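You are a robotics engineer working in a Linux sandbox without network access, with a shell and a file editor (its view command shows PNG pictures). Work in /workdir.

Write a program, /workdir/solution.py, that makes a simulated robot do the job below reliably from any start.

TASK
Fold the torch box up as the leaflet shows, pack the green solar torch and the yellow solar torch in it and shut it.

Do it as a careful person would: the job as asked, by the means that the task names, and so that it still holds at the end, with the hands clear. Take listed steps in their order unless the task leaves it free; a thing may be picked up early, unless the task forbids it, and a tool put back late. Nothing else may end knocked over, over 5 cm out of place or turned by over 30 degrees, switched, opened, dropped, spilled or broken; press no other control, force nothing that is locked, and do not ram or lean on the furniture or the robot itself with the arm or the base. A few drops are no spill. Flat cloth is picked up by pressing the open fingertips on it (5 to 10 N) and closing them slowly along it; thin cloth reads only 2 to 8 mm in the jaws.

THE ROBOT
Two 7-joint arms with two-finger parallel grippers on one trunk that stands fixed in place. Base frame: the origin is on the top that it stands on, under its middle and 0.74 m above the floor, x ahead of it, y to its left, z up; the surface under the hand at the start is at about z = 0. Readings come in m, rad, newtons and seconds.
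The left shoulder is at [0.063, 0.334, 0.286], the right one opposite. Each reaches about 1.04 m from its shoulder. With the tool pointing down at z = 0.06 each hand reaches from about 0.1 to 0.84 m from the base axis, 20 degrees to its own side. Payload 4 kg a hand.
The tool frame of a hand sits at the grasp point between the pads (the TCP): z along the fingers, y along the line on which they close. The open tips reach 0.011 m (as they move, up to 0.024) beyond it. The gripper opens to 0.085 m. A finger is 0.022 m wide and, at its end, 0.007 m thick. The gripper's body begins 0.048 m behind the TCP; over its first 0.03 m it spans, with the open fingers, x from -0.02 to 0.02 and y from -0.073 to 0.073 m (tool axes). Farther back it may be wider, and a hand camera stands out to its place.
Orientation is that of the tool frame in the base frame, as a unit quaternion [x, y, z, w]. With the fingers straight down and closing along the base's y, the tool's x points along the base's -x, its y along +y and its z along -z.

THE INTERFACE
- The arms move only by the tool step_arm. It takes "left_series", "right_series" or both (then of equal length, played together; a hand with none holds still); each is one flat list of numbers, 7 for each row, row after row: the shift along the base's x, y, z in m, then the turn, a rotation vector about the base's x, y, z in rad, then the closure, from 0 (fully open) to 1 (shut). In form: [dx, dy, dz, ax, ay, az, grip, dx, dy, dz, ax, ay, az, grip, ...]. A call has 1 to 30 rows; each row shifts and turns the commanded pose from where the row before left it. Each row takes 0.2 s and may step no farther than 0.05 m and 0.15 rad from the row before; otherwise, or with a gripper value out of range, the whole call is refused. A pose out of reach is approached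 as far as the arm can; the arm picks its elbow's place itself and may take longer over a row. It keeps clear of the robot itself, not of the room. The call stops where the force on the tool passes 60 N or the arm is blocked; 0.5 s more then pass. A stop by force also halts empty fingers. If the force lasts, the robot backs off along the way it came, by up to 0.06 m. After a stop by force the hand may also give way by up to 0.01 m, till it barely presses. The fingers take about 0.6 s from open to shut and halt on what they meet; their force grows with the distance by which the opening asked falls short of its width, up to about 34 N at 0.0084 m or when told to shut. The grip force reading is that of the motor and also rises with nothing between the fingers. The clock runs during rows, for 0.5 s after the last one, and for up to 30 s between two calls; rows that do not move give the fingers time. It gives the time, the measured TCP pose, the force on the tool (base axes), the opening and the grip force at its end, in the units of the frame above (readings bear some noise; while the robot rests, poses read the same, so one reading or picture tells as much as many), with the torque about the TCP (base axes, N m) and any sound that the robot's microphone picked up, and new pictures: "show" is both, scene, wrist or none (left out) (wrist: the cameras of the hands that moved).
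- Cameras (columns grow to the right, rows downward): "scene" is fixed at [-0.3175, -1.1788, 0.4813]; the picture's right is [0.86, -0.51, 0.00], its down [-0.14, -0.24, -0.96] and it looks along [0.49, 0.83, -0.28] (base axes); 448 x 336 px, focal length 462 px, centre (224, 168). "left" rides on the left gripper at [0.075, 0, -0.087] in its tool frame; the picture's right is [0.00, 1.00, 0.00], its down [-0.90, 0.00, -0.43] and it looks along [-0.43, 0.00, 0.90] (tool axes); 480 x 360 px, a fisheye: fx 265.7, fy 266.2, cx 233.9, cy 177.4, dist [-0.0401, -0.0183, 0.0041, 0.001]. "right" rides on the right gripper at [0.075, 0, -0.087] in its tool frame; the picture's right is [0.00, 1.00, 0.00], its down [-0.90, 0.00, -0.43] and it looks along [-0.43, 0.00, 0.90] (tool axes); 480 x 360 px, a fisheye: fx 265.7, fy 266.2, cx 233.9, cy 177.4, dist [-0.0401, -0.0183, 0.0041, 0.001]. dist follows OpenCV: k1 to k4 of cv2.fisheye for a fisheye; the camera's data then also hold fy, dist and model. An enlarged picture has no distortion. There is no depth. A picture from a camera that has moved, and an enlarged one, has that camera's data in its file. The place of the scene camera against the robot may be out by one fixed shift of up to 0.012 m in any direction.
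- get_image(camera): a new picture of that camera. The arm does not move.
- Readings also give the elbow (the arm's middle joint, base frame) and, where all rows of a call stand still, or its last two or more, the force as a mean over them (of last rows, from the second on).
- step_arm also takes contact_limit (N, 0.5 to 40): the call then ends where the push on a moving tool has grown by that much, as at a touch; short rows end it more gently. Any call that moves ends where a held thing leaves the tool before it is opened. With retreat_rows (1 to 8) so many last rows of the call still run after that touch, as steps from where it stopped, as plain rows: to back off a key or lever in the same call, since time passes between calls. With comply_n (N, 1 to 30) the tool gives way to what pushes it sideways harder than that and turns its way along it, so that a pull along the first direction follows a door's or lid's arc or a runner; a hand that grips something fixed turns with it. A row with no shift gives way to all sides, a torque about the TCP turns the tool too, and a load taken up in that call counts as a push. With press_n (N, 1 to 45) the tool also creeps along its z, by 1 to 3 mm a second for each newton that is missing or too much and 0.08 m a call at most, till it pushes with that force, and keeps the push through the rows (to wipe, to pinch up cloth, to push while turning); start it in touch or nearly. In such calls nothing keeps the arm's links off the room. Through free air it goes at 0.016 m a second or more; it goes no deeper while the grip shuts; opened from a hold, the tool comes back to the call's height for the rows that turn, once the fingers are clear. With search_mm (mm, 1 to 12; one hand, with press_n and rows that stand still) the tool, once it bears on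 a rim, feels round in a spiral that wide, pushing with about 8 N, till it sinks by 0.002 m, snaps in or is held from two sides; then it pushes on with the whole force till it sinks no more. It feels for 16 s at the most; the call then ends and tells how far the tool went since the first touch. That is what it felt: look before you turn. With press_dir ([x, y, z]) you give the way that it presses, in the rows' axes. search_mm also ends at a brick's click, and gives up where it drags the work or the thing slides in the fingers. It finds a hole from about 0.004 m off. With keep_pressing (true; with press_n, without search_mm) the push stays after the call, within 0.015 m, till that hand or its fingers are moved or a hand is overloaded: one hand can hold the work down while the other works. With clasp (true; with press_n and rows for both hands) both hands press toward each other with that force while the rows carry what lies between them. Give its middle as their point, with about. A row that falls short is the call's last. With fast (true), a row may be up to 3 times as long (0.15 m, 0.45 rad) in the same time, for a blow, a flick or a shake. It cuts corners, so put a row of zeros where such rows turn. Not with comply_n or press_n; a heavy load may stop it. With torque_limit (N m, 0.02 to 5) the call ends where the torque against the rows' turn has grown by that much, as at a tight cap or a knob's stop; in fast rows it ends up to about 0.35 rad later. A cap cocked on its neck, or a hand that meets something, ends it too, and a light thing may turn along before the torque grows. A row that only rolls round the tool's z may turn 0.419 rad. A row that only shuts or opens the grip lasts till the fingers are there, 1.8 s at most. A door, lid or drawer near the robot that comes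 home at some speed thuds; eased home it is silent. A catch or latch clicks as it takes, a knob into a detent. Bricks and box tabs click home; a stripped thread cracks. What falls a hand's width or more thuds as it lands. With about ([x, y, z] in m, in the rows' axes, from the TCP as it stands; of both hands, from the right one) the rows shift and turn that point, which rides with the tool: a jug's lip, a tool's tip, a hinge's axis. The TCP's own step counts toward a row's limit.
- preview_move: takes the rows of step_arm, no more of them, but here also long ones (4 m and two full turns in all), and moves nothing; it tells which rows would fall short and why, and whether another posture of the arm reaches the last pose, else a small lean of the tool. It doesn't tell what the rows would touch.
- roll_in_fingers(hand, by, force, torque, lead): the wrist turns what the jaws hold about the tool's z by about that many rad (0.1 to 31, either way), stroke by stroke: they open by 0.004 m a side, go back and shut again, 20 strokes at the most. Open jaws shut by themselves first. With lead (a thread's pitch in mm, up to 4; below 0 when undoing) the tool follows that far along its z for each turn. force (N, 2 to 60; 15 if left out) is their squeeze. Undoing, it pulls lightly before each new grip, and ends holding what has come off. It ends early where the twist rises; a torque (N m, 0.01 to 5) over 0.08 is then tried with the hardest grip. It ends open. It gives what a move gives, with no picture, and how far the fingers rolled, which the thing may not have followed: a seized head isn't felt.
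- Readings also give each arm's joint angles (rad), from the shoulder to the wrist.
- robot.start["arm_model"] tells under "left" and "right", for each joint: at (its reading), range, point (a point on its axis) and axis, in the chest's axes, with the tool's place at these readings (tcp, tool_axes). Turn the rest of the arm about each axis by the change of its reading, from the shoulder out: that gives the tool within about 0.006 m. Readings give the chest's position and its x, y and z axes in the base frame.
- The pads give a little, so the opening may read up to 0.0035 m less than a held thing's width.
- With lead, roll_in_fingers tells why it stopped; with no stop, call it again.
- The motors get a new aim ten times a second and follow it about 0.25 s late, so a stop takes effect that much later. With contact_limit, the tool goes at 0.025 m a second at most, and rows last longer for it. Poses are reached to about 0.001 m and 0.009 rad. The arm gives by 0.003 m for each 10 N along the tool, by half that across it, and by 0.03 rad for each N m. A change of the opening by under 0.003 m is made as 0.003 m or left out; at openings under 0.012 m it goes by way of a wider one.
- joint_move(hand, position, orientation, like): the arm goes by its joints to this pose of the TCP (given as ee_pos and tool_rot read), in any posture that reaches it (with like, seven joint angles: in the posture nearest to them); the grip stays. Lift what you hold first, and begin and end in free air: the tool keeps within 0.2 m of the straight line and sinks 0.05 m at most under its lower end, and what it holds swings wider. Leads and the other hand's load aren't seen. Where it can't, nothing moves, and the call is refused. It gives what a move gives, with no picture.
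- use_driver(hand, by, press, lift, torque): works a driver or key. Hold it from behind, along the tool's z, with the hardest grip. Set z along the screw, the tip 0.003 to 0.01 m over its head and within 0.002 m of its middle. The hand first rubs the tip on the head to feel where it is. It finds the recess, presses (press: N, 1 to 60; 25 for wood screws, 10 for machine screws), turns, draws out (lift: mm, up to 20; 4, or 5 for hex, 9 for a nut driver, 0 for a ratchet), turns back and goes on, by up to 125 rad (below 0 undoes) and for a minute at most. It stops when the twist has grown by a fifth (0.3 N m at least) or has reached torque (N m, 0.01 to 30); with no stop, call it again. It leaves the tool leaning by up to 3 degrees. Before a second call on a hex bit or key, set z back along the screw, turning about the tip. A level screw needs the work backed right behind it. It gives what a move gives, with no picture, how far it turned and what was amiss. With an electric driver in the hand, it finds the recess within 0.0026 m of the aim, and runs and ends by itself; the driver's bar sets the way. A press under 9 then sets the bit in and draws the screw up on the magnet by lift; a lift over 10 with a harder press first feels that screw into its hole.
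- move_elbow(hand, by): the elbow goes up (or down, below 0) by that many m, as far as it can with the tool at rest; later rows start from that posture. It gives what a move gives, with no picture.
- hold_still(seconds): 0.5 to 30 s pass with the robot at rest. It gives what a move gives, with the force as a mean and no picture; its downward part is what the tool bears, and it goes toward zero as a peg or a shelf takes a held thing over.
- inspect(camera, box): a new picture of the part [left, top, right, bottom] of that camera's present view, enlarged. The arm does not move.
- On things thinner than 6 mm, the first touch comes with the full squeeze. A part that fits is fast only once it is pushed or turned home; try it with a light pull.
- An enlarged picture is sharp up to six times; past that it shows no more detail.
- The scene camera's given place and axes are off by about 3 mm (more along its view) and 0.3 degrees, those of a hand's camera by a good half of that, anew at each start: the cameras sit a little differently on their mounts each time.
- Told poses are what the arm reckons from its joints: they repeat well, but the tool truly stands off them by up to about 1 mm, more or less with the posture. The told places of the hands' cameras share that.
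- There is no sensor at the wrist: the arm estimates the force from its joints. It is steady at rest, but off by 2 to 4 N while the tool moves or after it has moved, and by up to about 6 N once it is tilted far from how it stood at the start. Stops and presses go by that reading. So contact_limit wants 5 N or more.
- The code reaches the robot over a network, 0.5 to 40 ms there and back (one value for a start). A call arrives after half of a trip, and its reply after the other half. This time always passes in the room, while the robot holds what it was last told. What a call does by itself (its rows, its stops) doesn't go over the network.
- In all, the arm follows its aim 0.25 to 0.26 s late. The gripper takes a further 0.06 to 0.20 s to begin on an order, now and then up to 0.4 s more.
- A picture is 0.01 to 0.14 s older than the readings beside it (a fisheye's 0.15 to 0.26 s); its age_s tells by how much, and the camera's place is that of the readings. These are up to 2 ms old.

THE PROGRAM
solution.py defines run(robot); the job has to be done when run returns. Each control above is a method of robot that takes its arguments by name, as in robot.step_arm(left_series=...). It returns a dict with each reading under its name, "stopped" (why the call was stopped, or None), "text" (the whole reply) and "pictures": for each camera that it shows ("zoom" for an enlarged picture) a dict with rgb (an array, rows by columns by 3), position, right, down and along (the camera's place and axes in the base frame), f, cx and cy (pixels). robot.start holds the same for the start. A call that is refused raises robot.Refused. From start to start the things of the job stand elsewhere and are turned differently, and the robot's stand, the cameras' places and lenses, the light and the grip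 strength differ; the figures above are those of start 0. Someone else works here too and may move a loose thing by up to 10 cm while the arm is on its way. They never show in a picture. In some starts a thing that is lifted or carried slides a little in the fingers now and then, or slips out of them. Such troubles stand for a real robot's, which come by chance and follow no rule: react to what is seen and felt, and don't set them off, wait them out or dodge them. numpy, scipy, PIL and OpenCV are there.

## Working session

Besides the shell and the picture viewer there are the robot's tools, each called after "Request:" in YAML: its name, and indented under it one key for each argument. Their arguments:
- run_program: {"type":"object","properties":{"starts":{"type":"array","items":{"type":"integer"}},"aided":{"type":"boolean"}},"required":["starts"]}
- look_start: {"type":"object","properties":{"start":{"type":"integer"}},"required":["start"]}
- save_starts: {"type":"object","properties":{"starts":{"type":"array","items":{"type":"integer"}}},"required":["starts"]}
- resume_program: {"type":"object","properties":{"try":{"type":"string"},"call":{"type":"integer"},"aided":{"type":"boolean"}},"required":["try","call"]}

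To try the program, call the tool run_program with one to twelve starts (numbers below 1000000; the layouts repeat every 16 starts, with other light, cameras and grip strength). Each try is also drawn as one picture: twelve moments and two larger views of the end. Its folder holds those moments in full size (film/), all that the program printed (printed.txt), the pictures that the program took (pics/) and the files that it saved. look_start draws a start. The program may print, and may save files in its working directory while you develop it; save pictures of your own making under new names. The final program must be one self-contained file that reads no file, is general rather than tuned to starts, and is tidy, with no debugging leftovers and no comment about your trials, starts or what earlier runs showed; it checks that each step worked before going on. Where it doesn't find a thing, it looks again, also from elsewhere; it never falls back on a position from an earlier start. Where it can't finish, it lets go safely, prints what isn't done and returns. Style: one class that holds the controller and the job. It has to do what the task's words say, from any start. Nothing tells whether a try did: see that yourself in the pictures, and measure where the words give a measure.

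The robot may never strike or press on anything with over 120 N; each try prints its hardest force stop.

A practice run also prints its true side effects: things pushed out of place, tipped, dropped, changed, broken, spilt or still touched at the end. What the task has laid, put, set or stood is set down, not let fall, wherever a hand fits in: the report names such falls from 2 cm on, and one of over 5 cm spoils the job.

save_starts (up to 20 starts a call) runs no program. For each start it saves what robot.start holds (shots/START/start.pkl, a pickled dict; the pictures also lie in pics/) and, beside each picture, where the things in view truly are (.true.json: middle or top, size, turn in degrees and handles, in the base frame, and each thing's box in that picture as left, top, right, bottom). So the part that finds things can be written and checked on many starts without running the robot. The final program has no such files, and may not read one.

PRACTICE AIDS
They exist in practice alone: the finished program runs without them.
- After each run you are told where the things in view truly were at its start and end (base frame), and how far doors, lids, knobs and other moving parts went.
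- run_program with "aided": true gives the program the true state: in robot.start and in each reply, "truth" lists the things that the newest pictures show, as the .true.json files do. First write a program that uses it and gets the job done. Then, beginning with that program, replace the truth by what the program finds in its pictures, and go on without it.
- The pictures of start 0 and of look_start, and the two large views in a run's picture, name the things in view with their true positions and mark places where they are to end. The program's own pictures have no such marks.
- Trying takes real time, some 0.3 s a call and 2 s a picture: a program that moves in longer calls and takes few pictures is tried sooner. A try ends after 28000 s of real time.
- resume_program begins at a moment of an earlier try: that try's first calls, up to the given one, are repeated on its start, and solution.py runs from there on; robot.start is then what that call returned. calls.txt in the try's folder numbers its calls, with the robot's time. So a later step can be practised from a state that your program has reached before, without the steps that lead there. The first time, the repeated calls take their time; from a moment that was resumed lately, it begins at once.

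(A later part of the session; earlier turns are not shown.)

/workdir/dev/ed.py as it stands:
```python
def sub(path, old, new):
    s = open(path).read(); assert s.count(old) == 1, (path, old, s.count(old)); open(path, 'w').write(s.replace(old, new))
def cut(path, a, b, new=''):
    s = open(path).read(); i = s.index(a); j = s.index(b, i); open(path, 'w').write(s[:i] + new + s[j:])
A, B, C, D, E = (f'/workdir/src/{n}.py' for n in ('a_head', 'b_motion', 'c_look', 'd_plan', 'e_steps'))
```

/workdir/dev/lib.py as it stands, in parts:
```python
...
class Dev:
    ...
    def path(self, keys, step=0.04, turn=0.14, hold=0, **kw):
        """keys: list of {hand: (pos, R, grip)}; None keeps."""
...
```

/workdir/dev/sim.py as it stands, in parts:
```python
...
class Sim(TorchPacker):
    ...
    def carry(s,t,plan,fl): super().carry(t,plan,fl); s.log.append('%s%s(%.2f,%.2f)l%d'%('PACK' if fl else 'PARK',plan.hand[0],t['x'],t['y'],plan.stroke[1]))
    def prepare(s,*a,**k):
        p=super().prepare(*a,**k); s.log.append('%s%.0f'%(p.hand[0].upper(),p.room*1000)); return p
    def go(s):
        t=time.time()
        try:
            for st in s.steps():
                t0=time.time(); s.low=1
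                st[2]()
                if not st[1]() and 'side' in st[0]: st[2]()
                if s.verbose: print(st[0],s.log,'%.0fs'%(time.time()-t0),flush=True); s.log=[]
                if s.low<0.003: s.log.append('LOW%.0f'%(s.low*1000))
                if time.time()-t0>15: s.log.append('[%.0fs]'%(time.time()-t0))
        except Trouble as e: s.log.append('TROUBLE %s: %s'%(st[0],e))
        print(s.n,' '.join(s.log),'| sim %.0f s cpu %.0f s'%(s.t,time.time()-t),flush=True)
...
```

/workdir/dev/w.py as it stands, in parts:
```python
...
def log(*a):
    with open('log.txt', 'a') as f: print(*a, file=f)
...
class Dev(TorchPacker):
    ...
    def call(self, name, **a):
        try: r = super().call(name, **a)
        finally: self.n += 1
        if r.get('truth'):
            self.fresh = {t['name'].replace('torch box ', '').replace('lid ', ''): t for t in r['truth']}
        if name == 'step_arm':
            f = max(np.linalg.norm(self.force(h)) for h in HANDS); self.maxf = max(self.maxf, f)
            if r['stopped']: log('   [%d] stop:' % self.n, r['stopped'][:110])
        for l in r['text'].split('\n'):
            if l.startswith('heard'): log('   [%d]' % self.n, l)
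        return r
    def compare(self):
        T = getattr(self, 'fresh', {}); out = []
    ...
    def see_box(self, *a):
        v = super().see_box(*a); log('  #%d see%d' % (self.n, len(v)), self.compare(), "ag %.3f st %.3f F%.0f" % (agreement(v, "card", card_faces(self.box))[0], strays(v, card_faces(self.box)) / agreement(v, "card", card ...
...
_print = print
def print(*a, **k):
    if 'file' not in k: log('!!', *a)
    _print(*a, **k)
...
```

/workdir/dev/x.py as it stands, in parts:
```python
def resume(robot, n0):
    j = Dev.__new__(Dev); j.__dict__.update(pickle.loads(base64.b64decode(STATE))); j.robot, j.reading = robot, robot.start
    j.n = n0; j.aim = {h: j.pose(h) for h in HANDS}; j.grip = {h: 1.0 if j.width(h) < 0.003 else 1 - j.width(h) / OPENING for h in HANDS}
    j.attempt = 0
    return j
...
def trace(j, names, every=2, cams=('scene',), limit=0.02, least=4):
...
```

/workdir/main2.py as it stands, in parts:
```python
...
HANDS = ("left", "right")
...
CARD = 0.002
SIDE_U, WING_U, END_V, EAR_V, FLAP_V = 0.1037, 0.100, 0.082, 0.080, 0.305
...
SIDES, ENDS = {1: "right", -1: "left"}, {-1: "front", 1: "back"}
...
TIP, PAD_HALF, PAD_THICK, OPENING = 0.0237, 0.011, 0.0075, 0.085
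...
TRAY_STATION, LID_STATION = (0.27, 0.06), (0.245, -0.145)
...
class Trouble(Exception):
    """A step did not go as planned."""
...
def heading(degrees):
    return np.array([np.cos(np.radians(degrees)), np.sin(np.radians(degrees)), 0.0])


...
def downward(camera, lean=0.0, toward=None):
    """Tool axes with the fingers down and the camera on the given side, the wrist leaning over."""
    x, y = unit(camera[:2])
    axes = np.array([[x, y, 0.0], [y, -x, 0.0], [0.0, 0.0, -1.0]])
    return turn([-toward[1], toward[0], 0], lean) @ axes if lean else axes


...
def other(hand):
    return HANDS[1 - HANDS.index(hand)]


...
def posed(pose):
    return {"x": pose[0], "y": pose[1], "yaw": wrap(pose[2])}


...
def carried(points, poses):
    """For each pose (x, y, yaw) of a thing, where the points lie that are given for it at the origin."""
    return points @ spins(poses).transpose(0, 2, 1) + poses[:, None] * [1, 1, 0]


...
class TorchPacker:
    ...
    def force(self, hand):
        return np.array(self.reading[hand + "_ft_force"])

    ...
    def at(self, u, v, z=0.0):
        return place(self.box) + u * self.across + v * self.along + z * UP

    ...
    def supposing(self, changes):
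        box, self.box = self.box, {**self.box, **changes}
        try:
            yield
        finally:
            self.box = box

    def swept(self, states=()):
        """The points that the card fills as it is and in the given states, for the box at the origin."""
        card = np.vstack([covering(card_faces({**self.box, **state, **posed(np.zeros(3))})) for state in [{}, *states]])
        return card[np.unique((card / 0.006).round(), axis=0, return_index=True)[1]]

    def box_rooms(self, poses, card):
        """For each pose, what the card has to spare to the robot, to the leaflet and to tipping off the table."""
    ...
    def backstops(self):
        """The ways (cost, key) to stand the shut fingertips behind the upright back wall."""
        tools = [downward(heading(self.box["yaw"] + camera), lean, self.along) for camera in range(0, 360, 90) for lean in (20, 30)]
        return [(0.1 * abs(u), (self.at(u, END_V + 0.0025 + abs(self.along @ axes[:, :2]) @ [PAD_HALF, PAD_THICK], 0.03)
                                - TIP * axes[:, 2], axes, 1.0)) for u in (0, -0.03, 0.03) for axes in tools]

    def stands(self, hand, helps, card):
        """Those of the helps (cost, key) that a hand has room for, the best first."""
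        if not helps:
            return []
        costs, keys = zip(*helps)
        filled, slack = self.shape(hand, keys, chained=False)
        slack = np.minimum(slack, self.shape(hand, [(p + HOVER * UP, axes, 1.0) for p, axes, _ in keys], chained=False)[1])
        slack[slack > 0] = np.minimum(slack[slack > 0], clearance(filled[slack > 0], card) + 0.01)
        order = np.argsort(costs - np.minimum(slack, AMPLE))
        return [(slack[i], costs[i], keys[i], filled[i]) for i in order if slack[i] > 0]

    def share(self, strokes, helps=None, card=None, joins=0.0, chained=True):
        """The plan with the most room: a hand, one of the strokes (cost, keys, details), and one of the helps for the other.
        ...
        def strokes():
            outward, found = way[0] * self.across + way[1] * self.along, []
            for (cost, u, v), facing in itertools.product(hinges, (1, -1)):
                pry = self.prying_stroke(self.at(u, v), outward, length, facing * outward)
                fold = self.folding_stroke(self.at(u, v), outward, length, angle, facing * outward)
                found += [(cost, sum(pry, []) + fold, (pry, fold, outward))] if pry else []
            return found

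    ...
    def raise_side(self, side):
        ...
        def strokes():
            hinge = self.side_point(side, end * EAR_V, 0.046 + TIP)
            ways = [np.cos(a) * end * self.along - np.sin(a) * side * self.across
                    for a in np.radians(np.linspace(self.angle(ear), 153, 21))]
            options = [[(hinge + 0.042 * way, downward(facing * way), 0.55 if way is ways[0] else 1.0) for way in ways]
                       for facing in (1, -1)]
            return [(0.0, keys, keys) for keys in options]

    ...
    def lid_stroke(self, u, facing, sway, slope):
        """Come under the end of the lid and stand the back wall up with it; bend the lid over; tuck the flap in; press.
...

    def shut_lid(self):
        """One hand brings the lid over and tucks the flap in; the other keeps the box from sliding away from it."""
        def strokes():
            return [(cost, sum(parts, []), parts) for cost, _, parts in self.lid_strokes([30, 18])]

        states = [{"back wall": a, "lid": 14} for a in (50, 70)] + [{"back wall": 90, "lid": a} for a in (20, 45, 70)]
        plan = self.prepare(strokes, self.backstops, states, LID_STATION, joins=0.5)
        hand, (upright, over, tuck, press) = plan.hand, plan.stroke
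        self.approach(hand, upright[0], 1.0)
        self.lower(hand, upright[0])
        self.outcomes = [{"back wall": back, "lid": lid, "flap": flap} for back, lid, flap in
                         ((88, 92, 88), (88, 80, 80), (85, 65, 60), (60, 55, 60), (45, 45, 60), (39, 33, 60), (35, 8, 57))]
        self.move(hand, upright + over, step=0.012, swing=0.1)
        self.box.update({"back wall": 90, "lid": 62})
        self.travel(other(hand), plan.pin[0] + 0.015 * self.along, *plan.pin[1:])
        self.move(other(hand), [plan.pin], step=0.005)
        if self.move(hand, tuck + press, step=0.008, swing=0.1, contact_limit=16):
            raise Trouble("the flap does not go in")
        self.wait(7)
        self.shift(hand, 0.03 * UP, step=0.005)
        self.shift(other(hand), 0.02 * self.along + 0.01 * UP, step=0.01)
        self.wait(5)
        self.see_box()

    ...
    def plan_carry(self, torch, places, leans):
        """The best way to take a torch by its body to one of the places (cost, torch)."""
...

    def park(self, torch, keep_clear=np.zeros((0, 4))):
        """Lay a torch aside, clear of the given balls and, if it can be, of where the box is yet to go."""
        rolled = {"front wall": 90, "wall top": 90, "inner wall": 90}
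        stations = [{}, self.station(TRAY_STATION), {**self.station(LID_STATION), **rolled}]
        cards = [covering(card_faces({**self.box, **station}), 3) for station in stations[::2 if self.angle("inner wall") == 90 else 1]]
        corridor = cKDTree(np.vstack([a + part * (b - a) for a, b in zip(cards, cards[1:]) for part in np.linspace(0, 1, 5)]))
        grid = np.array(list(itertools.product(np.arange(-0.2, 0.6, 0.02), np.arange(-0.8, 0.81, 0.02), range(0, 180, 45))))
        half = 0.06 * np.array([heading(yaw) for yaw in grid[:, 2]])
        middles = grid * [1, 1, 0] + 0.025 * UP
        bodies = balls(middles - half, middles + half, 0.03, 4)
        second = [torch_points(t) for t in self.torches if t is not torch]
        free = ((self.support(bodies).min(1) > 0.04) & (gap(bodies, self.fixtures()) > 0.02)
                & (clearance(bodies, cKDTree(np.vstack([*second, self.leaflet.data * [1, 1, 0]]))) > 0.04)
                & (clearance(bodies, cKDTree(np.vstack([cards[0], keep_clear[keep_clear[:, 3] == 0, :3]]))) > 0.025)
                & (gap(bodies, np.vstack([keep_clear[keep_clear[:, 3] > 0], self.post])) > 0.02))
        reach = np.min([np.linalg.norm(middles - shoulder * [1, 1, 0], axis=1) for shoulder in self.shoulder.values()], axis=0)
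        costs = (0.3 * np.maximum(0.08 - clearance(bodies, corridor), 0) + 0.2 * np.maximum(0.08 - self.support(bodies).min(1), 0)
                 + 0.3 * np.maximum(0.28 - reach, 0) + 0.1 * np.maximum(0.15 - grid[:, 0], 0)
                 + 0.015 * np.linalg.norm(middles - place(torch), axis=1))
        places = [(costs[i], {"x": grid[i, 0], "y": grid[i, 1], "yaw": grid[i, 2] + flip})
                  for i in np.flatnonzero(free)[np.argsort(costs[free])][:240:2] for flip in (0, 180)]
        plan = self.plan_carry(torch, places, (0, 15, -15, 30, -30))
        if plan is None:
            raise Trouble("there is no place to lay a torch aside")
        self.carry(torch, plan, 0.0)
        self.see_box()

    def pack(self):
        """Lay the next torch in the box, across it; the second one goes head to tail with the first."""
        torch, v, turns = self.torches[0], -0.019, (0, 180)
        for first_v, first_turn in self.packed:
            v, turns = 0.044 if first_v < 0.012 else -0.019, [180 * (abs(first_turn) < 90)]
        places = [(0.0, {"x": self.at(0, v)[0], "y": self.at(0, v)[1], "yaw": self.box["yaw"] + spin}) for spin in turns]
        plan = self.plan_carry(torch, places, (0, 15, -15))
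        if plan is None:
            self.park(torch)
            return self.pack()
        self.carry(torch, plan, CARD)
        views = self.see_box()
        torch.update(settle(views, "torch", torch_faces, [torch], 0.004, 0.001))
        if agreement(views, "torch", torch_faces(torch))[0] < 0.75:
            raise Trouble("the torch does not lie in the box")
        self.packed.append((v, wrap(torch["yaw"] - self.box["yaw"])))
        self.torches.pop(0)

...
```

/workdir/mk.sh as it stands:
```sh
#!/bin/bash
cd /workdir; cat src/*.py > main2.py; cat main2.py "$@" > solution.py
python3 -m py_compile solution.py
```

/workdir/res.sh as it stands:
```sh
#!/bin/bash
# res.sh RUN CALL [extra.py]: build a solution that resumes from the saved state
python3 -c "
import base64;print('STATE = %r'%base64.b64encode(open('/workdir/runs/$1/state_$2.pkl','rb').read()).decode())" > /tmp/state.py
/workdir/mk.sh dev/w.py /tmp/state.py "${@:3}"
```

```bash
cd /workdir && cat > dev/map8.py <<'EOF'
exec(open('/workdir/dev/sim.py').read().split("if __name__")[0])
class Got(Exception): pass
SU=lambda s:{f'{SIDES[s]} side':92,f'{SIDES[s]} front ear':-30,f'{SIDES[s]} back ear':-30}
EARS={f'{a} {b} ear':87 for a in SIDES.values() for b in ENDS.values()}
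TRAY={**SU(1),**SU(-1),**EARS,'front wall':90,'wall top':90,'inner wall':90}
def make(n=8):
    j=Sim(n); j.torches=[]; return j
def spec(j,name):
    W_=lambda s:{f'{SIDES[s]} wing':92}; B={**SU(1),**SU(-1)}
    folds,fn={'L1':({},lambda:j.raise_side(-1)),'R2':(SU(-1),lambda:j.raise_side(1)),
      'front':({**B,**EARS},j.roll_front_wall),'flap':(TRAY,j.fold_flap),
      'back':({**TRAY,'flap':57,**W_(1),**W_(-1)},j.raise_back_wall),'shut':({**TRAY,'flap':57,**W_(1),**W_(-1),'back wall':35,'lid':7},j.shut_lid)}[name]
    j.box={**{k:j.box[k] for k in ('x','y','yaw')},**folds}
    def grab(*a,**k): j.args=(*a,k.get('joins',0.0)); raise Got
    j.prepare=grab
    try: fn()
    except Got: pass
    del j.prepare
    return j.args
def scan(name,j=None,top=8):
    j=j or make(); strokes,helps,states,fav,joins=spec(j,name); t=time.time(); card=j.swept(states)
    poses=np.mgrid[0.0:0.27:0.02,-0.3:0.31:0.03,0:360:15].reshape(3,-1).T; rooms=j.box_rooms(poses,card[card[:,2]>0.005]); ok=(rooms>0).all(1); res=[]
    for pose,r in zip(poses[ok],rooms[ok]):
        with j.supposing(posed(pose)):
            p=j.share(strokes(),helps,carried(card,pose[None])[0],joins)
            if p: res.append((round(p.room*1000),p.hand[0],pose.round(3).tolist(),(r*1000).round().tolist()))
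    res.sort(reverse=True); print(name,ok.sum(),len(res),'%.0fs'%(time.time()-t)); [print('  ',r) for r in res[:top]]
if __name__=='__main__':
    for name in sys.argv[1:]: scan(name)
EOF
cat > /tmp/t1.py <<'EOF'
exec(open('/workdir/dev/map8.py').read().rsplit("if __name__",1)[0])
j=make()
def lid_strokes(slopes,self=j):
    for u, facing, sway, slope in itertools.product((0, 0.04, -0.04, 0.07,-0.07), (1, -1), (0, 15,-15), slopes):
        yield 0.05 * abs(u) + 0.0003 * abs(sway) - 0.0002 * (slope - 30), facing, self.lid_stroke(self.far * u, facing, sway, slope)
def backstops(self=j):
    tools = [downward(heading(self.box["yaw"] + camera), lean, heading(self.box["yaw"] + way)) for camera in range(0, 360, 90) for lean,way in ((20,90),(30,90),(35,50),(35,130),(40,90))]
    return [(0.1 * abs(u), (self.at(u, END_V + 0.0025 + abs(self.along @ axes[:, :2]) @ [PAD_HALF, PAD_THICK], 0.03)
                            - TIP * axes[:, 2], axes, 1.0)) for u in (0, -0.03, 0.03,0.06,-0.06) for axes in tools]
if 's' in sys.argv[1]: j.lid_strokes=lid_strokes
if 'b' in sys.argv[1]: j.backstops=backstops
scan('shut',j)
EOF
export OMP_NUM_THREADS=1 OPENBLAS_NUM_THREADS=1; (timeout 570 python3 /tmp/t1.py sb > /tmp/s1.txt 2>&1 &) ; timeout 270 python3 /tmp/t1.py x; timeout 290 python3 /tmp/t1.py b;  cat /tmp/s1.txt
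```

```text
shut 85 14 52s
   (9, 'r', [0.12, 0.12, 225.0], [7.0, 110.0, 18.0])
   (9, 'l', [0.12, -0.12, 315.0], [7.0, 110.0, 18.0])
   (8, 'r', [0.12, 0.12, 240.0], [7.0, 110.0, 10.0])
   (8, 'l', [0.12, -0.12, 300.0], [7.0, 110.0, 10.0])
   (7, 'r', [0.12, 0.15, 225.0], [7.0, 110.0, 18.0])
   (7, 'l', [0.12, -0.15, 315.0], [7.0, 110.0, 18.0])
   (5, 'r', [0.12, -0.15, 270.0], [7.0, 110.0, 4.0])
   (5, 'r', [0.12, -0.15, 225.0], [14.0, 110.0, 18.0])
shut 85 32 49s
   (22, 'r', [0.12, -0.15, 225.0], [14.0, 110.0, 18.0])
   (22, 'l', [0.12, 0.15, 315.0], [14.0, 110.0, 18.0])
   (21, 'r', [0.14, -0.12, 210.0], [16.0, 110.0, 9.0])
   (21, 'l', [0.14, 0.12, 330.0], [16.0, 110.0, 9.0])
   (19, 'r', [0.14, -0.15, 210.0], [4.0, 110.0, 9.0])
   (19, 'l', [0.14, 0.15, 330.0], [4.0, 110.0, 9.0])
   (14, 'r', [0.12, 0.12, 225.0], [7.0, 110.0, 18.0])
   (14, 'l', [0.12, -0.12, 315.0], [7.0, 110.0, 18.0])
shut 85 48 102s
   (22, 'r', [0.12, -0.15, 225.0], [14.0, 110.0, 18.0])
   (22, 'l', [0.12, 0.15, 315.0], [14.0, 110.0, 18.0])
   (21, 'r', [0.14, -0.12, 210.0], [16.0, 110.0, 9.0])
   (21, 'r', [0.0, -0.18, 285.0], [5.0, 38.0, 125.0])
   (21, 'l', [0.14, 0.12, 330.0], [16.0, 110.0, 9.0])
   (21, 'l', [0.0, 0.18, 255.0], [5.0, 37.0, 125.0])
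   (19, 'r', [0.14, -0.15, 210.0], [4.0, 110.0, 9.0])
   (19, 'r', [0.12, -0.15, 285.0], [7.0, 110.0, 5.0])
```

```bash
cd /workdir && cat > /tmp/p2.py <<'EOF'
from ed import *
cut(D, '''        tools = [downward(heading(self.box["yaw"] + camera), lean, self.along)''', "    def stands", '''        tools = [(0.0001 * abs(way - 90), downward(heading(self.box["yaw"] + camera), lean, heading(self.box["yaw"] + way)))
                 for camera in range(0, 360, 90) for lean, way in ((20, 90), (30, 90), (40, 90), (35, 50), (35, 130))]
        return [(cost + 0.1 * abs(u), (self.at(u, END_V + 0.0025 + abs(self.along @ axes[:, :2]) @ [PAD_HALF, PAD_THICK], 0.03)
                                       - TIP * axes[:, 2], axes, 1.0)) for u in (0, -0.03, 0.03, -0.06, 0.06) for cost, axes in tools]

''')
cut(E, "    def shut_lid(self):", "        hand, (upright, over, tuck, press)", '''    def prepare_shutting(self):
        def strokes():
            return [(cost, sum(parts, []), parts) for cost, _, parts in self.lid_strokes([30, 18])]

        states = [{"back wall": a, "lid": 14} for a in (50, 70)] + [{"back wall": 90, "lid": a} for a in (20, 45, 70)]
        return self.prepare(strokes, self.backstops, states, LID_STATION, joins=0.5)

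    def shut_lid(self):
        """One hand brings the lid over and tucks the flap in; the other keeps the box from sliding away from it."""
        plan = self.prepare_shutting()
''')
sub(E, '''    def park(self, torch, keep_clear=np.zeros((0, 4))):
        """Lay a torch aside, clear of the given balls and, if it can be, of where the box is yet to go."""''',
'''    def park(self, torch, keep_clear=np.zeros((0, 4)), suits=bool):
        """Lay a torch aside in a place that suits, clear of the given balls and, if it can be, of where the box is yet to go."""''')
cut(E, '''        places = [(costs[i], {"x": grid[i, 0]''', "    def pack(self)", '''        places = ((costs[i], posed(grid[i] + [0, 0, flip])) for i in np.flatnonzero(free)[np.argsort(costs[free])][::2]
                  for flip in (0, 180) if suits(posed(grid[i] + [0, 0, flip])))
        while batch := list(itertools.islice(places, 240)):
            if plan := self.plan_carry(torch, batch, (0, 15, -15, 30, -30)):
                self.carry(torch, plan, 0.0)
                return self.see_box()
        raise Trouble("there is no place to lay a torch aside")

''')
cut(E, '''        torch, v, turns = self.torches[0]''', "        self.carry(torch, plan, CARD)", '''        def plan_from(lying):
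            places = [(0.0, posed(self.at(0, v) + [0, 0, self.box["yaw"] + spin])) for spin in turns]
            return self.plan_carry(lying, places, (0, 15, -15))

        if not self.packed:
            self.prepare_shutting()
        torch, v, turns = self.torches[0], -0.019, (0, 180)
        for first_v, first_turn in self.packed:
            v, turns = 0.044 if first_v < 0.012 else -0.019, [180 * (abs(first_turn) < 90)]
        plan = plan_from(torch)
        if plan is None:
            self.park(torch, suits=plan_from)
            return
''')
EOF
PYTHONPATH=dev python3 /tmp/p2.py && python3 - <<'EOF'
import sys; sys.path.insert(0,'/workdir/dev')
from ed import *
sub('/workdir/dev/sim.py', "if not st[1]() and 'side' in st[0]: st[2]()", "if not st[1]() and ('side' in st[0] or 'pack' in st[0]): st[2]()")
EOF
./mk.sh dev/w.py; export OMP_NUM_THREADS=1 OPENBLAS_NUM_THREADS=1; (timeout 550 python3 dev/sim.py 1 3 5 9 11 > /tmp/s1.txt 2>&1 &) ; timeout 550 python3 dev/sim.py 8 v 2>&1 | tail -5; sleep 20; cat /tmp/s1.txt
```

```text
raise the back wall ['DRAGl(0.100,-0.145,-84)', 'DRAGl(0.125,-0.175,-132)', 'R19'] 34s
pack the first torch ['[34s]', 'R25', 'PACKl(0.11,-0.16)l0'] 3s
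pack the second torch ['PACKl(0.16,-0.20)l0'] 3s
shut the lid ['R25'] 1s
8  | sim 1017 s cpu 113 s
1 PARKr(0.28,-0.66)l0 R30 DRAGl(0.270,-0.060,-180) L30 R30 L19 L30 R24 L23 R30 R30 DRAGl(0.245,0.145,-180) L28 R16 L21 PACKr(0.24,0.16)l0 PACKr(0.24,0.10)l0 L21 | sim 673 s cpu 25 s
3 PARKr(0.32,-0.46)l30 R30 PARKr(0.52,0.18)l0 DRAGl(0.255,0.060,0) R30 L30 R12 R30 DRAGl(0.270,0.060,0) L24 R23 L30 L30 DRAGl(0.245,-0.145,0) R28 L19 R21 PACKl(0.24,-0.16)l0 PACKr(0.24,-0.10)l0 R21 | sim 664 s cpu 36 s
5 PARKr(0.16,-0.64)l15 R30 L21 DRAGl(0.270,-0.060,-180) R30 L19 L30 R24 PARKr(0.24,-0.54)l0 L23 R30 R30 DRAGl(0.245,0.145,-180) L28 R16 L21 PACKr(0.24,0.16)l0 PACKr(0.24,0.10)l0 L21 | sim 677 s cpu 27 s
9 PARKr(0.26,-0.64)l0 R30 L29 R30 DRAGl(0.270,-0.060,-180) L19 L30 R24 L23 R30 R30 DRAGl(0.245,0.145,-180) L28 R19 L21 PACKr(0.24,0.16)l0 PACKr(0.24,0.10)l0 L21 | sim 649 s cpu 22 s
11 R30 L22 DRAGl(0.270,-0.060,-180) R30 L19 L30 R24 L23 R30 R30 PARKr(0.26,-0.66)l0 DRAGl(0.245,0.145,-180) L28 R16 L21 PACKr(0.24,0.16)l0 PACKr(0.24,0.10)l0 L21 | sim 655 s cpu 24 s
```

Request:
run_program:
  starts: [24]
  aided: true

```text
start 24: the program ran to its end; ended at 759 s after 400 calls; force stops 0; side effects: none; picture: runs/066_start24/film.png
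truly, at the start (base frame, m): torch box middle [0.0, 0.175, 0.001], turned 172.0 degrees; green solar torch middle [0.046, -0.219, 0.024], turned 100.0 degrees; torch box inside top [0.0, 0.174, 0.002], turned 172.0 degrees; yellow solar torch middle [0.043, 0.488, 0.024], turned 50.0 degrees; torch box left back ear middle [0.12, 0.048, 0.001], turned to 0.0 degrees (shut 90.0, open 0.0); torch box left side middle [0.135, 0.156, 0.001], turned to 0.0 degrees (shut 90.0, open 0.0); torch box left lid wing middle [0.092, -0.071, 0.001], turned to 0.0 degrees (shut 90.0, open 0.0); torch box left front ear middle [0.15, 0.264, 0.001], turned to -0.0 degrees (shut 90.0, open 0.0)
truly, at the end (base frame, m): torch box middle [0.025, 0.219, 0.001], turned 141.0 degrees; green solar torch middle [0.16, 0.57, 0.024], turned -178.0 degrees; torch box inside top [0.024, 0.219, 0.002], turned 141.0 degrees; yellow solar torch middle [-0.014, 0.597, 0.024], turned -91.0 degrees; torch box inner wall middle [0.141, 0.364, 0.005], turned to 4.3 degrees (shut 90.0, open 0.0); solar lid middle [-0.033, -0.65, 0.005], turned 90.0 degrees; torch box wall top middle [0.119, 0.337, 0.001], turned to 2.8 degrees (shut 90.0, open 0.0); torch box front wall middle [0.097, 0.31, 0.001], turned to -0.1 degrees (shut 90.0, open 0.0); torch box right front ear middle [-0.013, 0.39, 0.001], turned to 0.3 degrees (shut 90.0, open 0.0)
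truly, parts that move: torch box left back ear turns from 90 (shut) to 0 (open) degrees: 0 at the start, 0 to 1.3 on the way, 1.1 at the end; torch box left side turns from 90 (shut) to 0 (open) degrees: 0 at the start, 0 to 90.1 on the way, 33.7 at the end; torch box left lid wing turns from 90 (shut) to 0 (open) degrees: 0 at the start, 0 to 1.3 on the way, 1.3 at the end; torch box left front ear turns from 90 (shut) to 0 (open) degrees: -0 at the start, -5.1 to -0 on the way, -1.9 at the end; torch box inner wall turns from 90 (shut) to 0 (open) degrees: -0 at the start, -0 to 7.3 on the way, 4.3 at the end; torch box wall top turns from 90 (shut) to 0 (open) degrees: -0 at the start, -0 to 7.3 on the way, 2.8 at the end; torch box front wall turns from 90 (shut) to 0 (open) degrees: -0 at the start, -0.1 to 6.5 on the way, -0.1 at the end; torch box back wall turns from 90 (shut) to 0 (open) degrees: -0 at the start, -0 to 2.8 on the way, 0 at the end
While trying to raise the left side: the right hand was short of its aim.
While trying to raise the left side: the right hand was stopped in row 16 (right hand): the held thing left the tool; the commanded pose is now the measured one.
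While trying to raise the left side: there is no place where the hands can do this.
While trying to raise the left side: there is no place where the hands can do this.
While trying to raise the left side: there is no place where the hands can do this.
While trying to raise the left side: there is no place where the hands can do this.
Not done: the robot could not raise the left side, and the steps after that are left.
```

View /workdir/runs/066_start24/film.png

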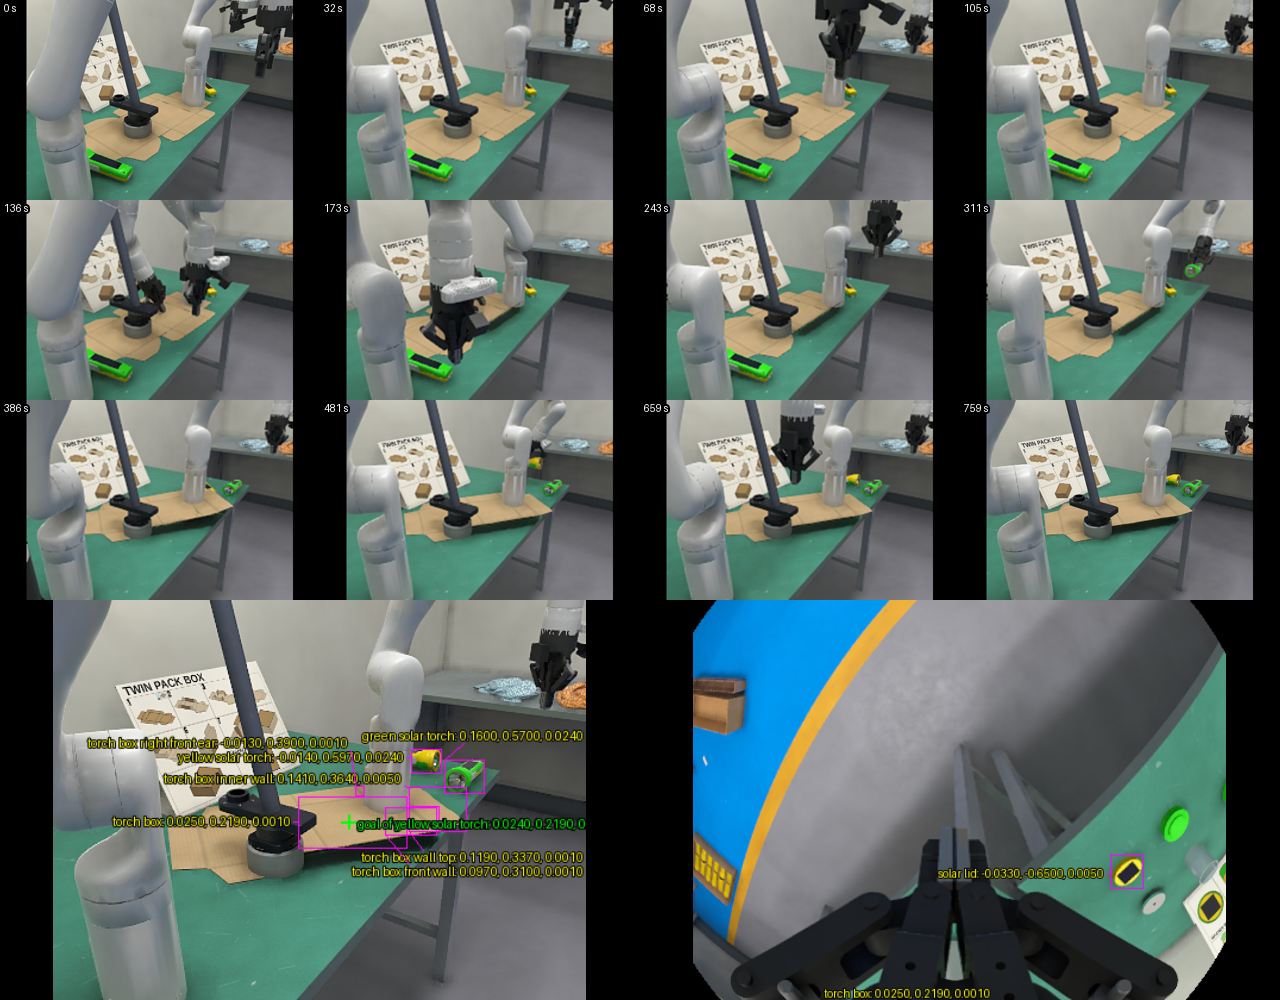

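```bash
cd /workdir && cut -c1-220 runs/066_start24/log.txt | head -30
```

```text
#43 survey (-0.001,0.175,172.0) err(-1.2,-0.2,0.0) tilt 0 table [-0.136  0.098  0.   ] torches [array([   0.043,   -0.221, -168.   ]), array([  0.042,   0.489, 141.   ])] leaflet [-0.251  0.018 -0.251  0.438]
   [76] pry 1.3/-1.8 1.8 3.3 4.6
!! While trying to raise the left side: the right hand was short of its aim.
   [81] twisted right [-0.522, 0.241, -1.529] -> [-0.508, 0.18, -1.464] [ 0.196 -0.176  0.163]
   [83] twisted right [-1.271, 0.489, -1.96] -> [-1.721, 0.23, -2.101] [ 0.223 -0.287  0.177]
   [85] twisted right [-1.878, 0.394, -1.59] -> [-1.799, 0.154, -1.3] [ 0.268 -0.473  0.201]
  #106 see1 (-0.039,0.172,174.2) err(-0.2,-1.0,0.2) tilt 0 ls=49/44 ag 0.986 st 0.000 F25
  #130 torches [array([   0.047,   -0.219, -169.5  ]), array([  0.044,   0.486, 139.5  ])] []
  #139 grasp left w=42.3 [ 0.068 -0.217  0.029] local err [-8.5  0.9  0. ]
  #164 see1 (-0.040,0.172,174.2) err(-0.8,-0.8,0.2) tilt 0 ag 0.979 st 0.000 F7
   [186] stop: stopped in row 16 (right hand): the held thing left the tool; the commanded pose is now the measured one
!! While trying to raise the left side: the right hand was stopped in row 16 (right hand): the held thing left the tool; the commanded pose is now the measured one.
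  #202 see1 (0.037,0.228,139.7) err(11.2,12.7,-0.3) tilt 4 fw=0/4 wt=0/2 iw=0/2 bw=0/2 lid=0/2 rbe=0/2 ls=37/33 lfe=0/-5 ag 0.993 st 0.000 F4
  #225 torches [array([  0.161,   0.574, -88.5  ]), array([  0.042,   0.485, 142.5  ])] []
  #237 grasp left w=43.2 [0.056 0.475 0.029] local err [-4.8 -0.5 -0. ]
   [241] stop: stopped in row 3 (left hand): the force on the tool changed by as much as was asked; the commanded pose now li
  #257 see1 (0.023,0.218,141.3) err(-1.8,-1.0,0.3) tilt 0 fw=0/0 iw=0/4 bw=0/0 lid=0/0 ls=39/34 lfe=0/-2 ag 0.984 st 0.000 F6
!! While trying to raise the left side: there is no place where the hands can do this.
  #276 see1 (0.025,0.220,141.5) err(0.2,0.9,0.5) tilt 0 ag 0.986 st 0.000 F4
  #302 torches [array([  0.161,   0.571, -88.5  ]), array([-0.016,  0.597,  0.   ])] []
!! While trying to raise the left side: there is no place where the hands can do this.
  #322 see1 (0.026,0.220,141.5) err(0.9,1.2,0.5) tilt 0 ls=42/34 ag 0.987 st 0.000 F4
  #349 torches [array([  0.161,   0.572, -88.5  ]), array([-0.017,  0.599, -1.5  ])] []
!! While trying to raise the left side: there is no place where the hands can do this.
  #367 see1 (0.024,0.218,141.3) err(-1.1,-1.3,0.3) tilt 0 ag 0.986 st 0.000 F4
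  #392 torches [array([  0.161,   0.572, -88.5  ]), array([-0.016,  0.598,  0.   ])] []
!! While trying to raise the left side: there is no place where the hands can do this.
43-392 raise the left side: r30 tries 6 t=742
!! Not done: the robot could not raise the left side, and the steps after that are left.
```

```bash
cd /workdir && sed -n '72,82p;180,188p' runs/066_start24/calls.txt | cut -c1-260; grep -n "short of its aim\|out of reach" -r runs/066_start24/printed.txt | head
```

```text
72 147.3 s step_arm
73 148.0 s step_arm
74 150.3 s step_arm
75 153.8 s hold_still
76 155.3 s step_arm
77 160.3 s step_arm
78 161.7 s step_arm
79 163.0 s step_arm
80 168.9 s step_arm
81 169.9 s move_elbow
82 171.5 s step_arm
180 364.4 s move_elbow
181 365.2 s step_arm
182 366.1 s step_arm
183 366.1 s get_image
184 369.5 s step_arm
185 372.0 s step_arm
186 375.5 s step_arm
187 376.8 s step_arm
188 378.1 s step_arm
1:While trying to raise the left side: the right hand was short of its aim.
```

```bash
cd /workdir && python3 - <<'EOF'
import sys; sys.path.insert(0,'/workdir/dev')
from ed import *
sub('/workdir/dev/w.py', "            if l.startswith('heard'): log('   [%d]' % self.n, l)\n", "            if l.startswith('heard'): log('   [%d]' % self.n, l)\n            if 'out of reach' in l: log('   [%d]' % self.n, l[:300], [(h, self.pose(h)[0], self.reading[h + '_joint angles']) for h in HANDS])\n")
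EOF
cat > /tmp/e.py <<'EOF'
def run(robot):
    j = resume(robot, 43)
    pin = j.pin
    def p(plan, *a):
        _print('plan', plan.room, plan.hand, plan.pin[0], plan.pin[1][:, 2], plan.pin[1][:, 0], plan.stroke[1][0][0], plan.stroke[1][0][1][:, 0]); pin(plan, *a); _print(j.force(other(plan.hand)), j.reading['left_joint angles'], j.reading['left_elbow'])
    j.pin = p
    trace(j, ['left side', 'left front ear'], every=3, least=10)
    try: j.raise_side(-1)
    except Trouble as t: _print(t, j.reading['text'][:600])
    j.call('get_image', camera='scene')
EOF
./res.sh 066_start24 43 dev/x.py /tmp/e.py
```

```text
(no output)
```

Request:
resume_program:
  try: "runs/066_start24"
  call: 43
  aided: true

```text
start 24: the program ran to its end; ended at 145 s after 34 calls; force stops 0; side effects: twin box is still touched; twin box left side is still touched; picture: runs/067_start24/film.png
truly, at the start (base frame, m): torch box middle [0.0, 0.175, 0.001], turned 172.0 degrees; green solar torch middle [0.046, -0.219, 0.024], turned 100.0 degrees; torch box inside top [0.0, 0.174, 0.002], turned 172.0 degrees; yellow solar torch middle [0.043, 0.488, 0.024], turned 50.0 degrees; torch box left back ear middle [0.12, 0.048, 0.001], turned to 0.0 degrees (shut 90.0, open 0.0); torch box left side middle [0.135, 0.156, 0.001], turned to 0.0 degrees (shut 90.0, open 0.0); torch box left lid wing middle [0.092, -0.071, 0.001], turned to 0.0 degrees (shut 90.0, open 0.0); torch box left front ear middle [0.15, 0.264, 0.001], turned to -0.0 degrees (shut 90.0, open 0.0)
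truly, at the end (base frame, m): torch box middle [0.0, 0.175, 0.001], turned 172.0 degrees; green solar torch middle [0.046, -0.219, 0.024], turned 100.0 degrees; torch box inside top [0.0, 0.174, 0.002], turned 172.0 degrees; yellow solar torch middle [0.043, 0.488, 0.024], turned 50.0 degrees; torch box left side middle [0.103, 0.161, 0.034], turned to 89.4 degrees (shut 90.0, open 0.0); torch box back wall middle [-0.016, 0.061, 0.001], turned to 0.1 degrees (shut 90.0, open 0.0); torch box left back ear middle [0.087, 0.053, 0.034], turned to 0.1 degrees (shut 90.0, open 0.0); torch box left front ear middle [0.118, 0.269, 0.034], turned to -0.0 degrees (shut 90.0, open 0.0); torch box front wall middle [0.016, 0.289, 0.001], turned to -0.0 degrees (shut 90.0, open 0.0); torch box right side middle [-0.136, 0.194, 0.001], turned to 0.1 degrees (shut 90.0, open 0.0); torch box wall top middle [0.021, 0.324, 0.001], turned to -0.0 degrees (shut 90.0, open 0.0); torch box right back ear middle [-0.15, 0.086, 0.001], turned to 0.1 degrees (shut 90.0, open 0.0); torch box right front ear middle [-0.12, 0.302, 0.001], turned to -0.0 degrees (shut 90.0, open 0.0); torch box inner wall middle [0.025, 0.359, 0.001], turned to -0.0 degrees (shut 90.0, open 0.0); torch box lid middle [-0.032, -0.05, 0.001], turned to -0.0 degrees (shut 90.0, open 0.0); torch box left lid wing middle [0.092, -0.071, 0.001], turned to 0.0 degrees (shut 90.0, open 0.0)
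truly, parts that move: torch box left back ear turns from 90 (shut) to 0 (open) degrees: 0 at the start, 0 to 0.1 on the way, 0.1 at the end; torch box left side turns from 90 (shut) to 0 (open) degrees: 0 at the start, 0 to 89.4 on the way, 89.4 at the end; torch box left lid wing turns from 90 (shut) to 0 (open) degrees: 0 at the start, 0 to 0 on the way, 0 at the end; torch box left front ear turns from 90 (shut) to 0 (open) degrees: -0 at the start, -0 to -0 on the way, -0 at the end; torch box inner wall turns from 90 (shut) to 0 (open) degrees: -0 at the start, -0 to -0 on the way, -0 at the end; torch box wall top turns from 90 (shut) to 0 (open) degrees: -0 at the start, -0 to -0 on the way, -0 at the end; torch box front wall turns from 90 (shut) to 0 (open) degrees: -0 at the start, -0 to -0 on the way, -0 at the end; torch box back wall turns from 90 (shut) to 0 (open) degrees: -0 at the start, -0 to 0.1 on the way, 0.1 at the end
plan 0.03 right [-0.009  0.169  0.029] [ 0.337  0.254 -0.906] [-0.937  0.179 -0.299] [0.188 0.148 0.027] [ 0.99  -0.139  0.   ]
[-2.9  2.4 23.5] [2.004, 0.682, -0.258, 2.347, 0.475, 0.621, 0.579] [-0.0458, 0.0879, 0.6131]
the right hand was short of its aim time: 145.1
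left_ee_pos: [-0.0097, 0.1687, 0.0266]
left_tool_rot: [0.066, 0.974, 0.143, 0.165]
left_ft_force: [-3.0, 2.2, 23.7]
left_ft_torque: [0.12, -0.23, -0.18]
left_grip_width: 0.0
left_grasp_force: 24.5
left_joint angles: [2.002, 0.682, -0.258, 2.346, 0.475, 0.621, 0.579]
left_elbow: [-0.0459, 0.0881, 0.613]
right_ee_pos: [0.1145, 0.1588, 0.0752]
right_tool_rot: [0.998, -0.07, 0.0, 0.003]
right_ft_force: [2.0, -1.2, 2.6]
right_ft_torque: [0.2, 0.09, -0.21]
right_grip_width: 0.0
right_grasp_force: 24.9
right_joint angles: [0.942, 0.916, -0.909, 1.634, 0.824, 1.021, -2.262]
right_elbow: [0
```

```bash
cd /workdir && cut -c1-520 runs/067_start24/log.txt; tail -12 runs/067_start24/printed.txt | cut -c1-300
```

```text
   [45] right hand out of reach, approached as far as the arm can: row 1 [('left', array([0.303, 0.621, 0.22 ]), [-0.609, 0.264, 0.335, 1.861, -0.099, 1.028, 0.117]), ('right', array([ 0.263, -0.287,  0.291]), [-0.244, -0.23, -0.337, 2.094, -0.082, 1.265, 1.593])]
   [52] left hand out of reach, approached as far as the arm can: row 1 [('left', array([0.03 , 0.173, 0.173]), [1.218, 0.337, -1.061, 2.274, 0.405, 1.164, 0.426]), ('right', array([ 0.304, -0.621,  0.221]), [-0.759, 0.26, 0.148, 1.854, -0.047, 1.026, 0.058])]
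   [54] left hand out of reach, approached as far as the arm can: row 1 [('left', array([-0.009,  0.169,  0.17 ]), [1.684, 0.302, -0.623, 2.208, 0.272, 1.143, 0.78]), ('right', array([ 0.304, -0.621,  0.221]), [-0.759, 0.262, 0.148, 1.854, -0.047, 1.028, 0.058])]
   [56] left hand out of reach, approached as far as the arm can: row 1 [('left', array([-0.009,  0.169,  0.099]), [1.923, 0.459, -0.353, 2.304, 0.326, 0.867, 0.73]), ('right', array([ 0.304, -0.621,  0.221]), [-0.759, 0.262, 0.148, 1.854, -0.047, 1.028, 0.058])]
   [65] right hand out of reach, approached as far as the arm can: row 1 [('left', array([-0.01 ,  0.169,  0.027]), [2.002, 0.682, -0.258, 2.346, 0.475, 0.621, 0.579]), ('right', array([0.204, 0.033, 0.136]), [0.869, 0.466, -0.443, 1.934, 0.274, 0.806, -1.503])]
   [67] right hand out of reach, approached as far as the arm can: row 1 [('left', array([-0.01 ,  0.169,  0.027]), [2.002, 0.682, -0.258, 2.346, 0.475, 0.621, 0.579]), ('right', array([0.186, 0.149, 0.121]), [1.182, 0.648, -0.202, 1.597, 0.15, 0.916, -1.573])]
   [75] pry 0.6/-1.8 2.0 3.5 4.5
   [76] right hand out of reach, approached as far as the arm can: row 16 (row 16: the arm would meet the other arm; short by 0.009 m and 0.0 rad) [('left', array([-0.01 ,  0.169,  0.027]), [2.002, 0.682, -0.258, 2.346, 0.475, 0.621, 0.579]), ('right', array([0.115, 0.159, 0.075]), [0.942, 0.916, -0.909, 1.634, 0.824, 1.021, -2.262])]
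left_grip_width: 0.0
left_grasp_force: 24.5
left_joint angles: [2.002, 0.682, -0.258, 2.346, 0.475, 0.621, 0.579]
left_elbow: [-0.0459, 0.0881, 0.613]
right_ee_pos: [0.1145, 0.1588, 0.0752]
right_tool_rot: [0.998, -0.07, 0.0, 0.003]
right_ft_force: [2.0, -1.2, 2.6]
right_ft_torque: [0.2, 0.09, -0.21]
right_grip_width: 0.0
right_grasp_force: 24.9
right_joint angles: [0.942, 0.916, -0.909, 1.634, 0.824, 1.021, -2.262]
right_elbow: [0
```

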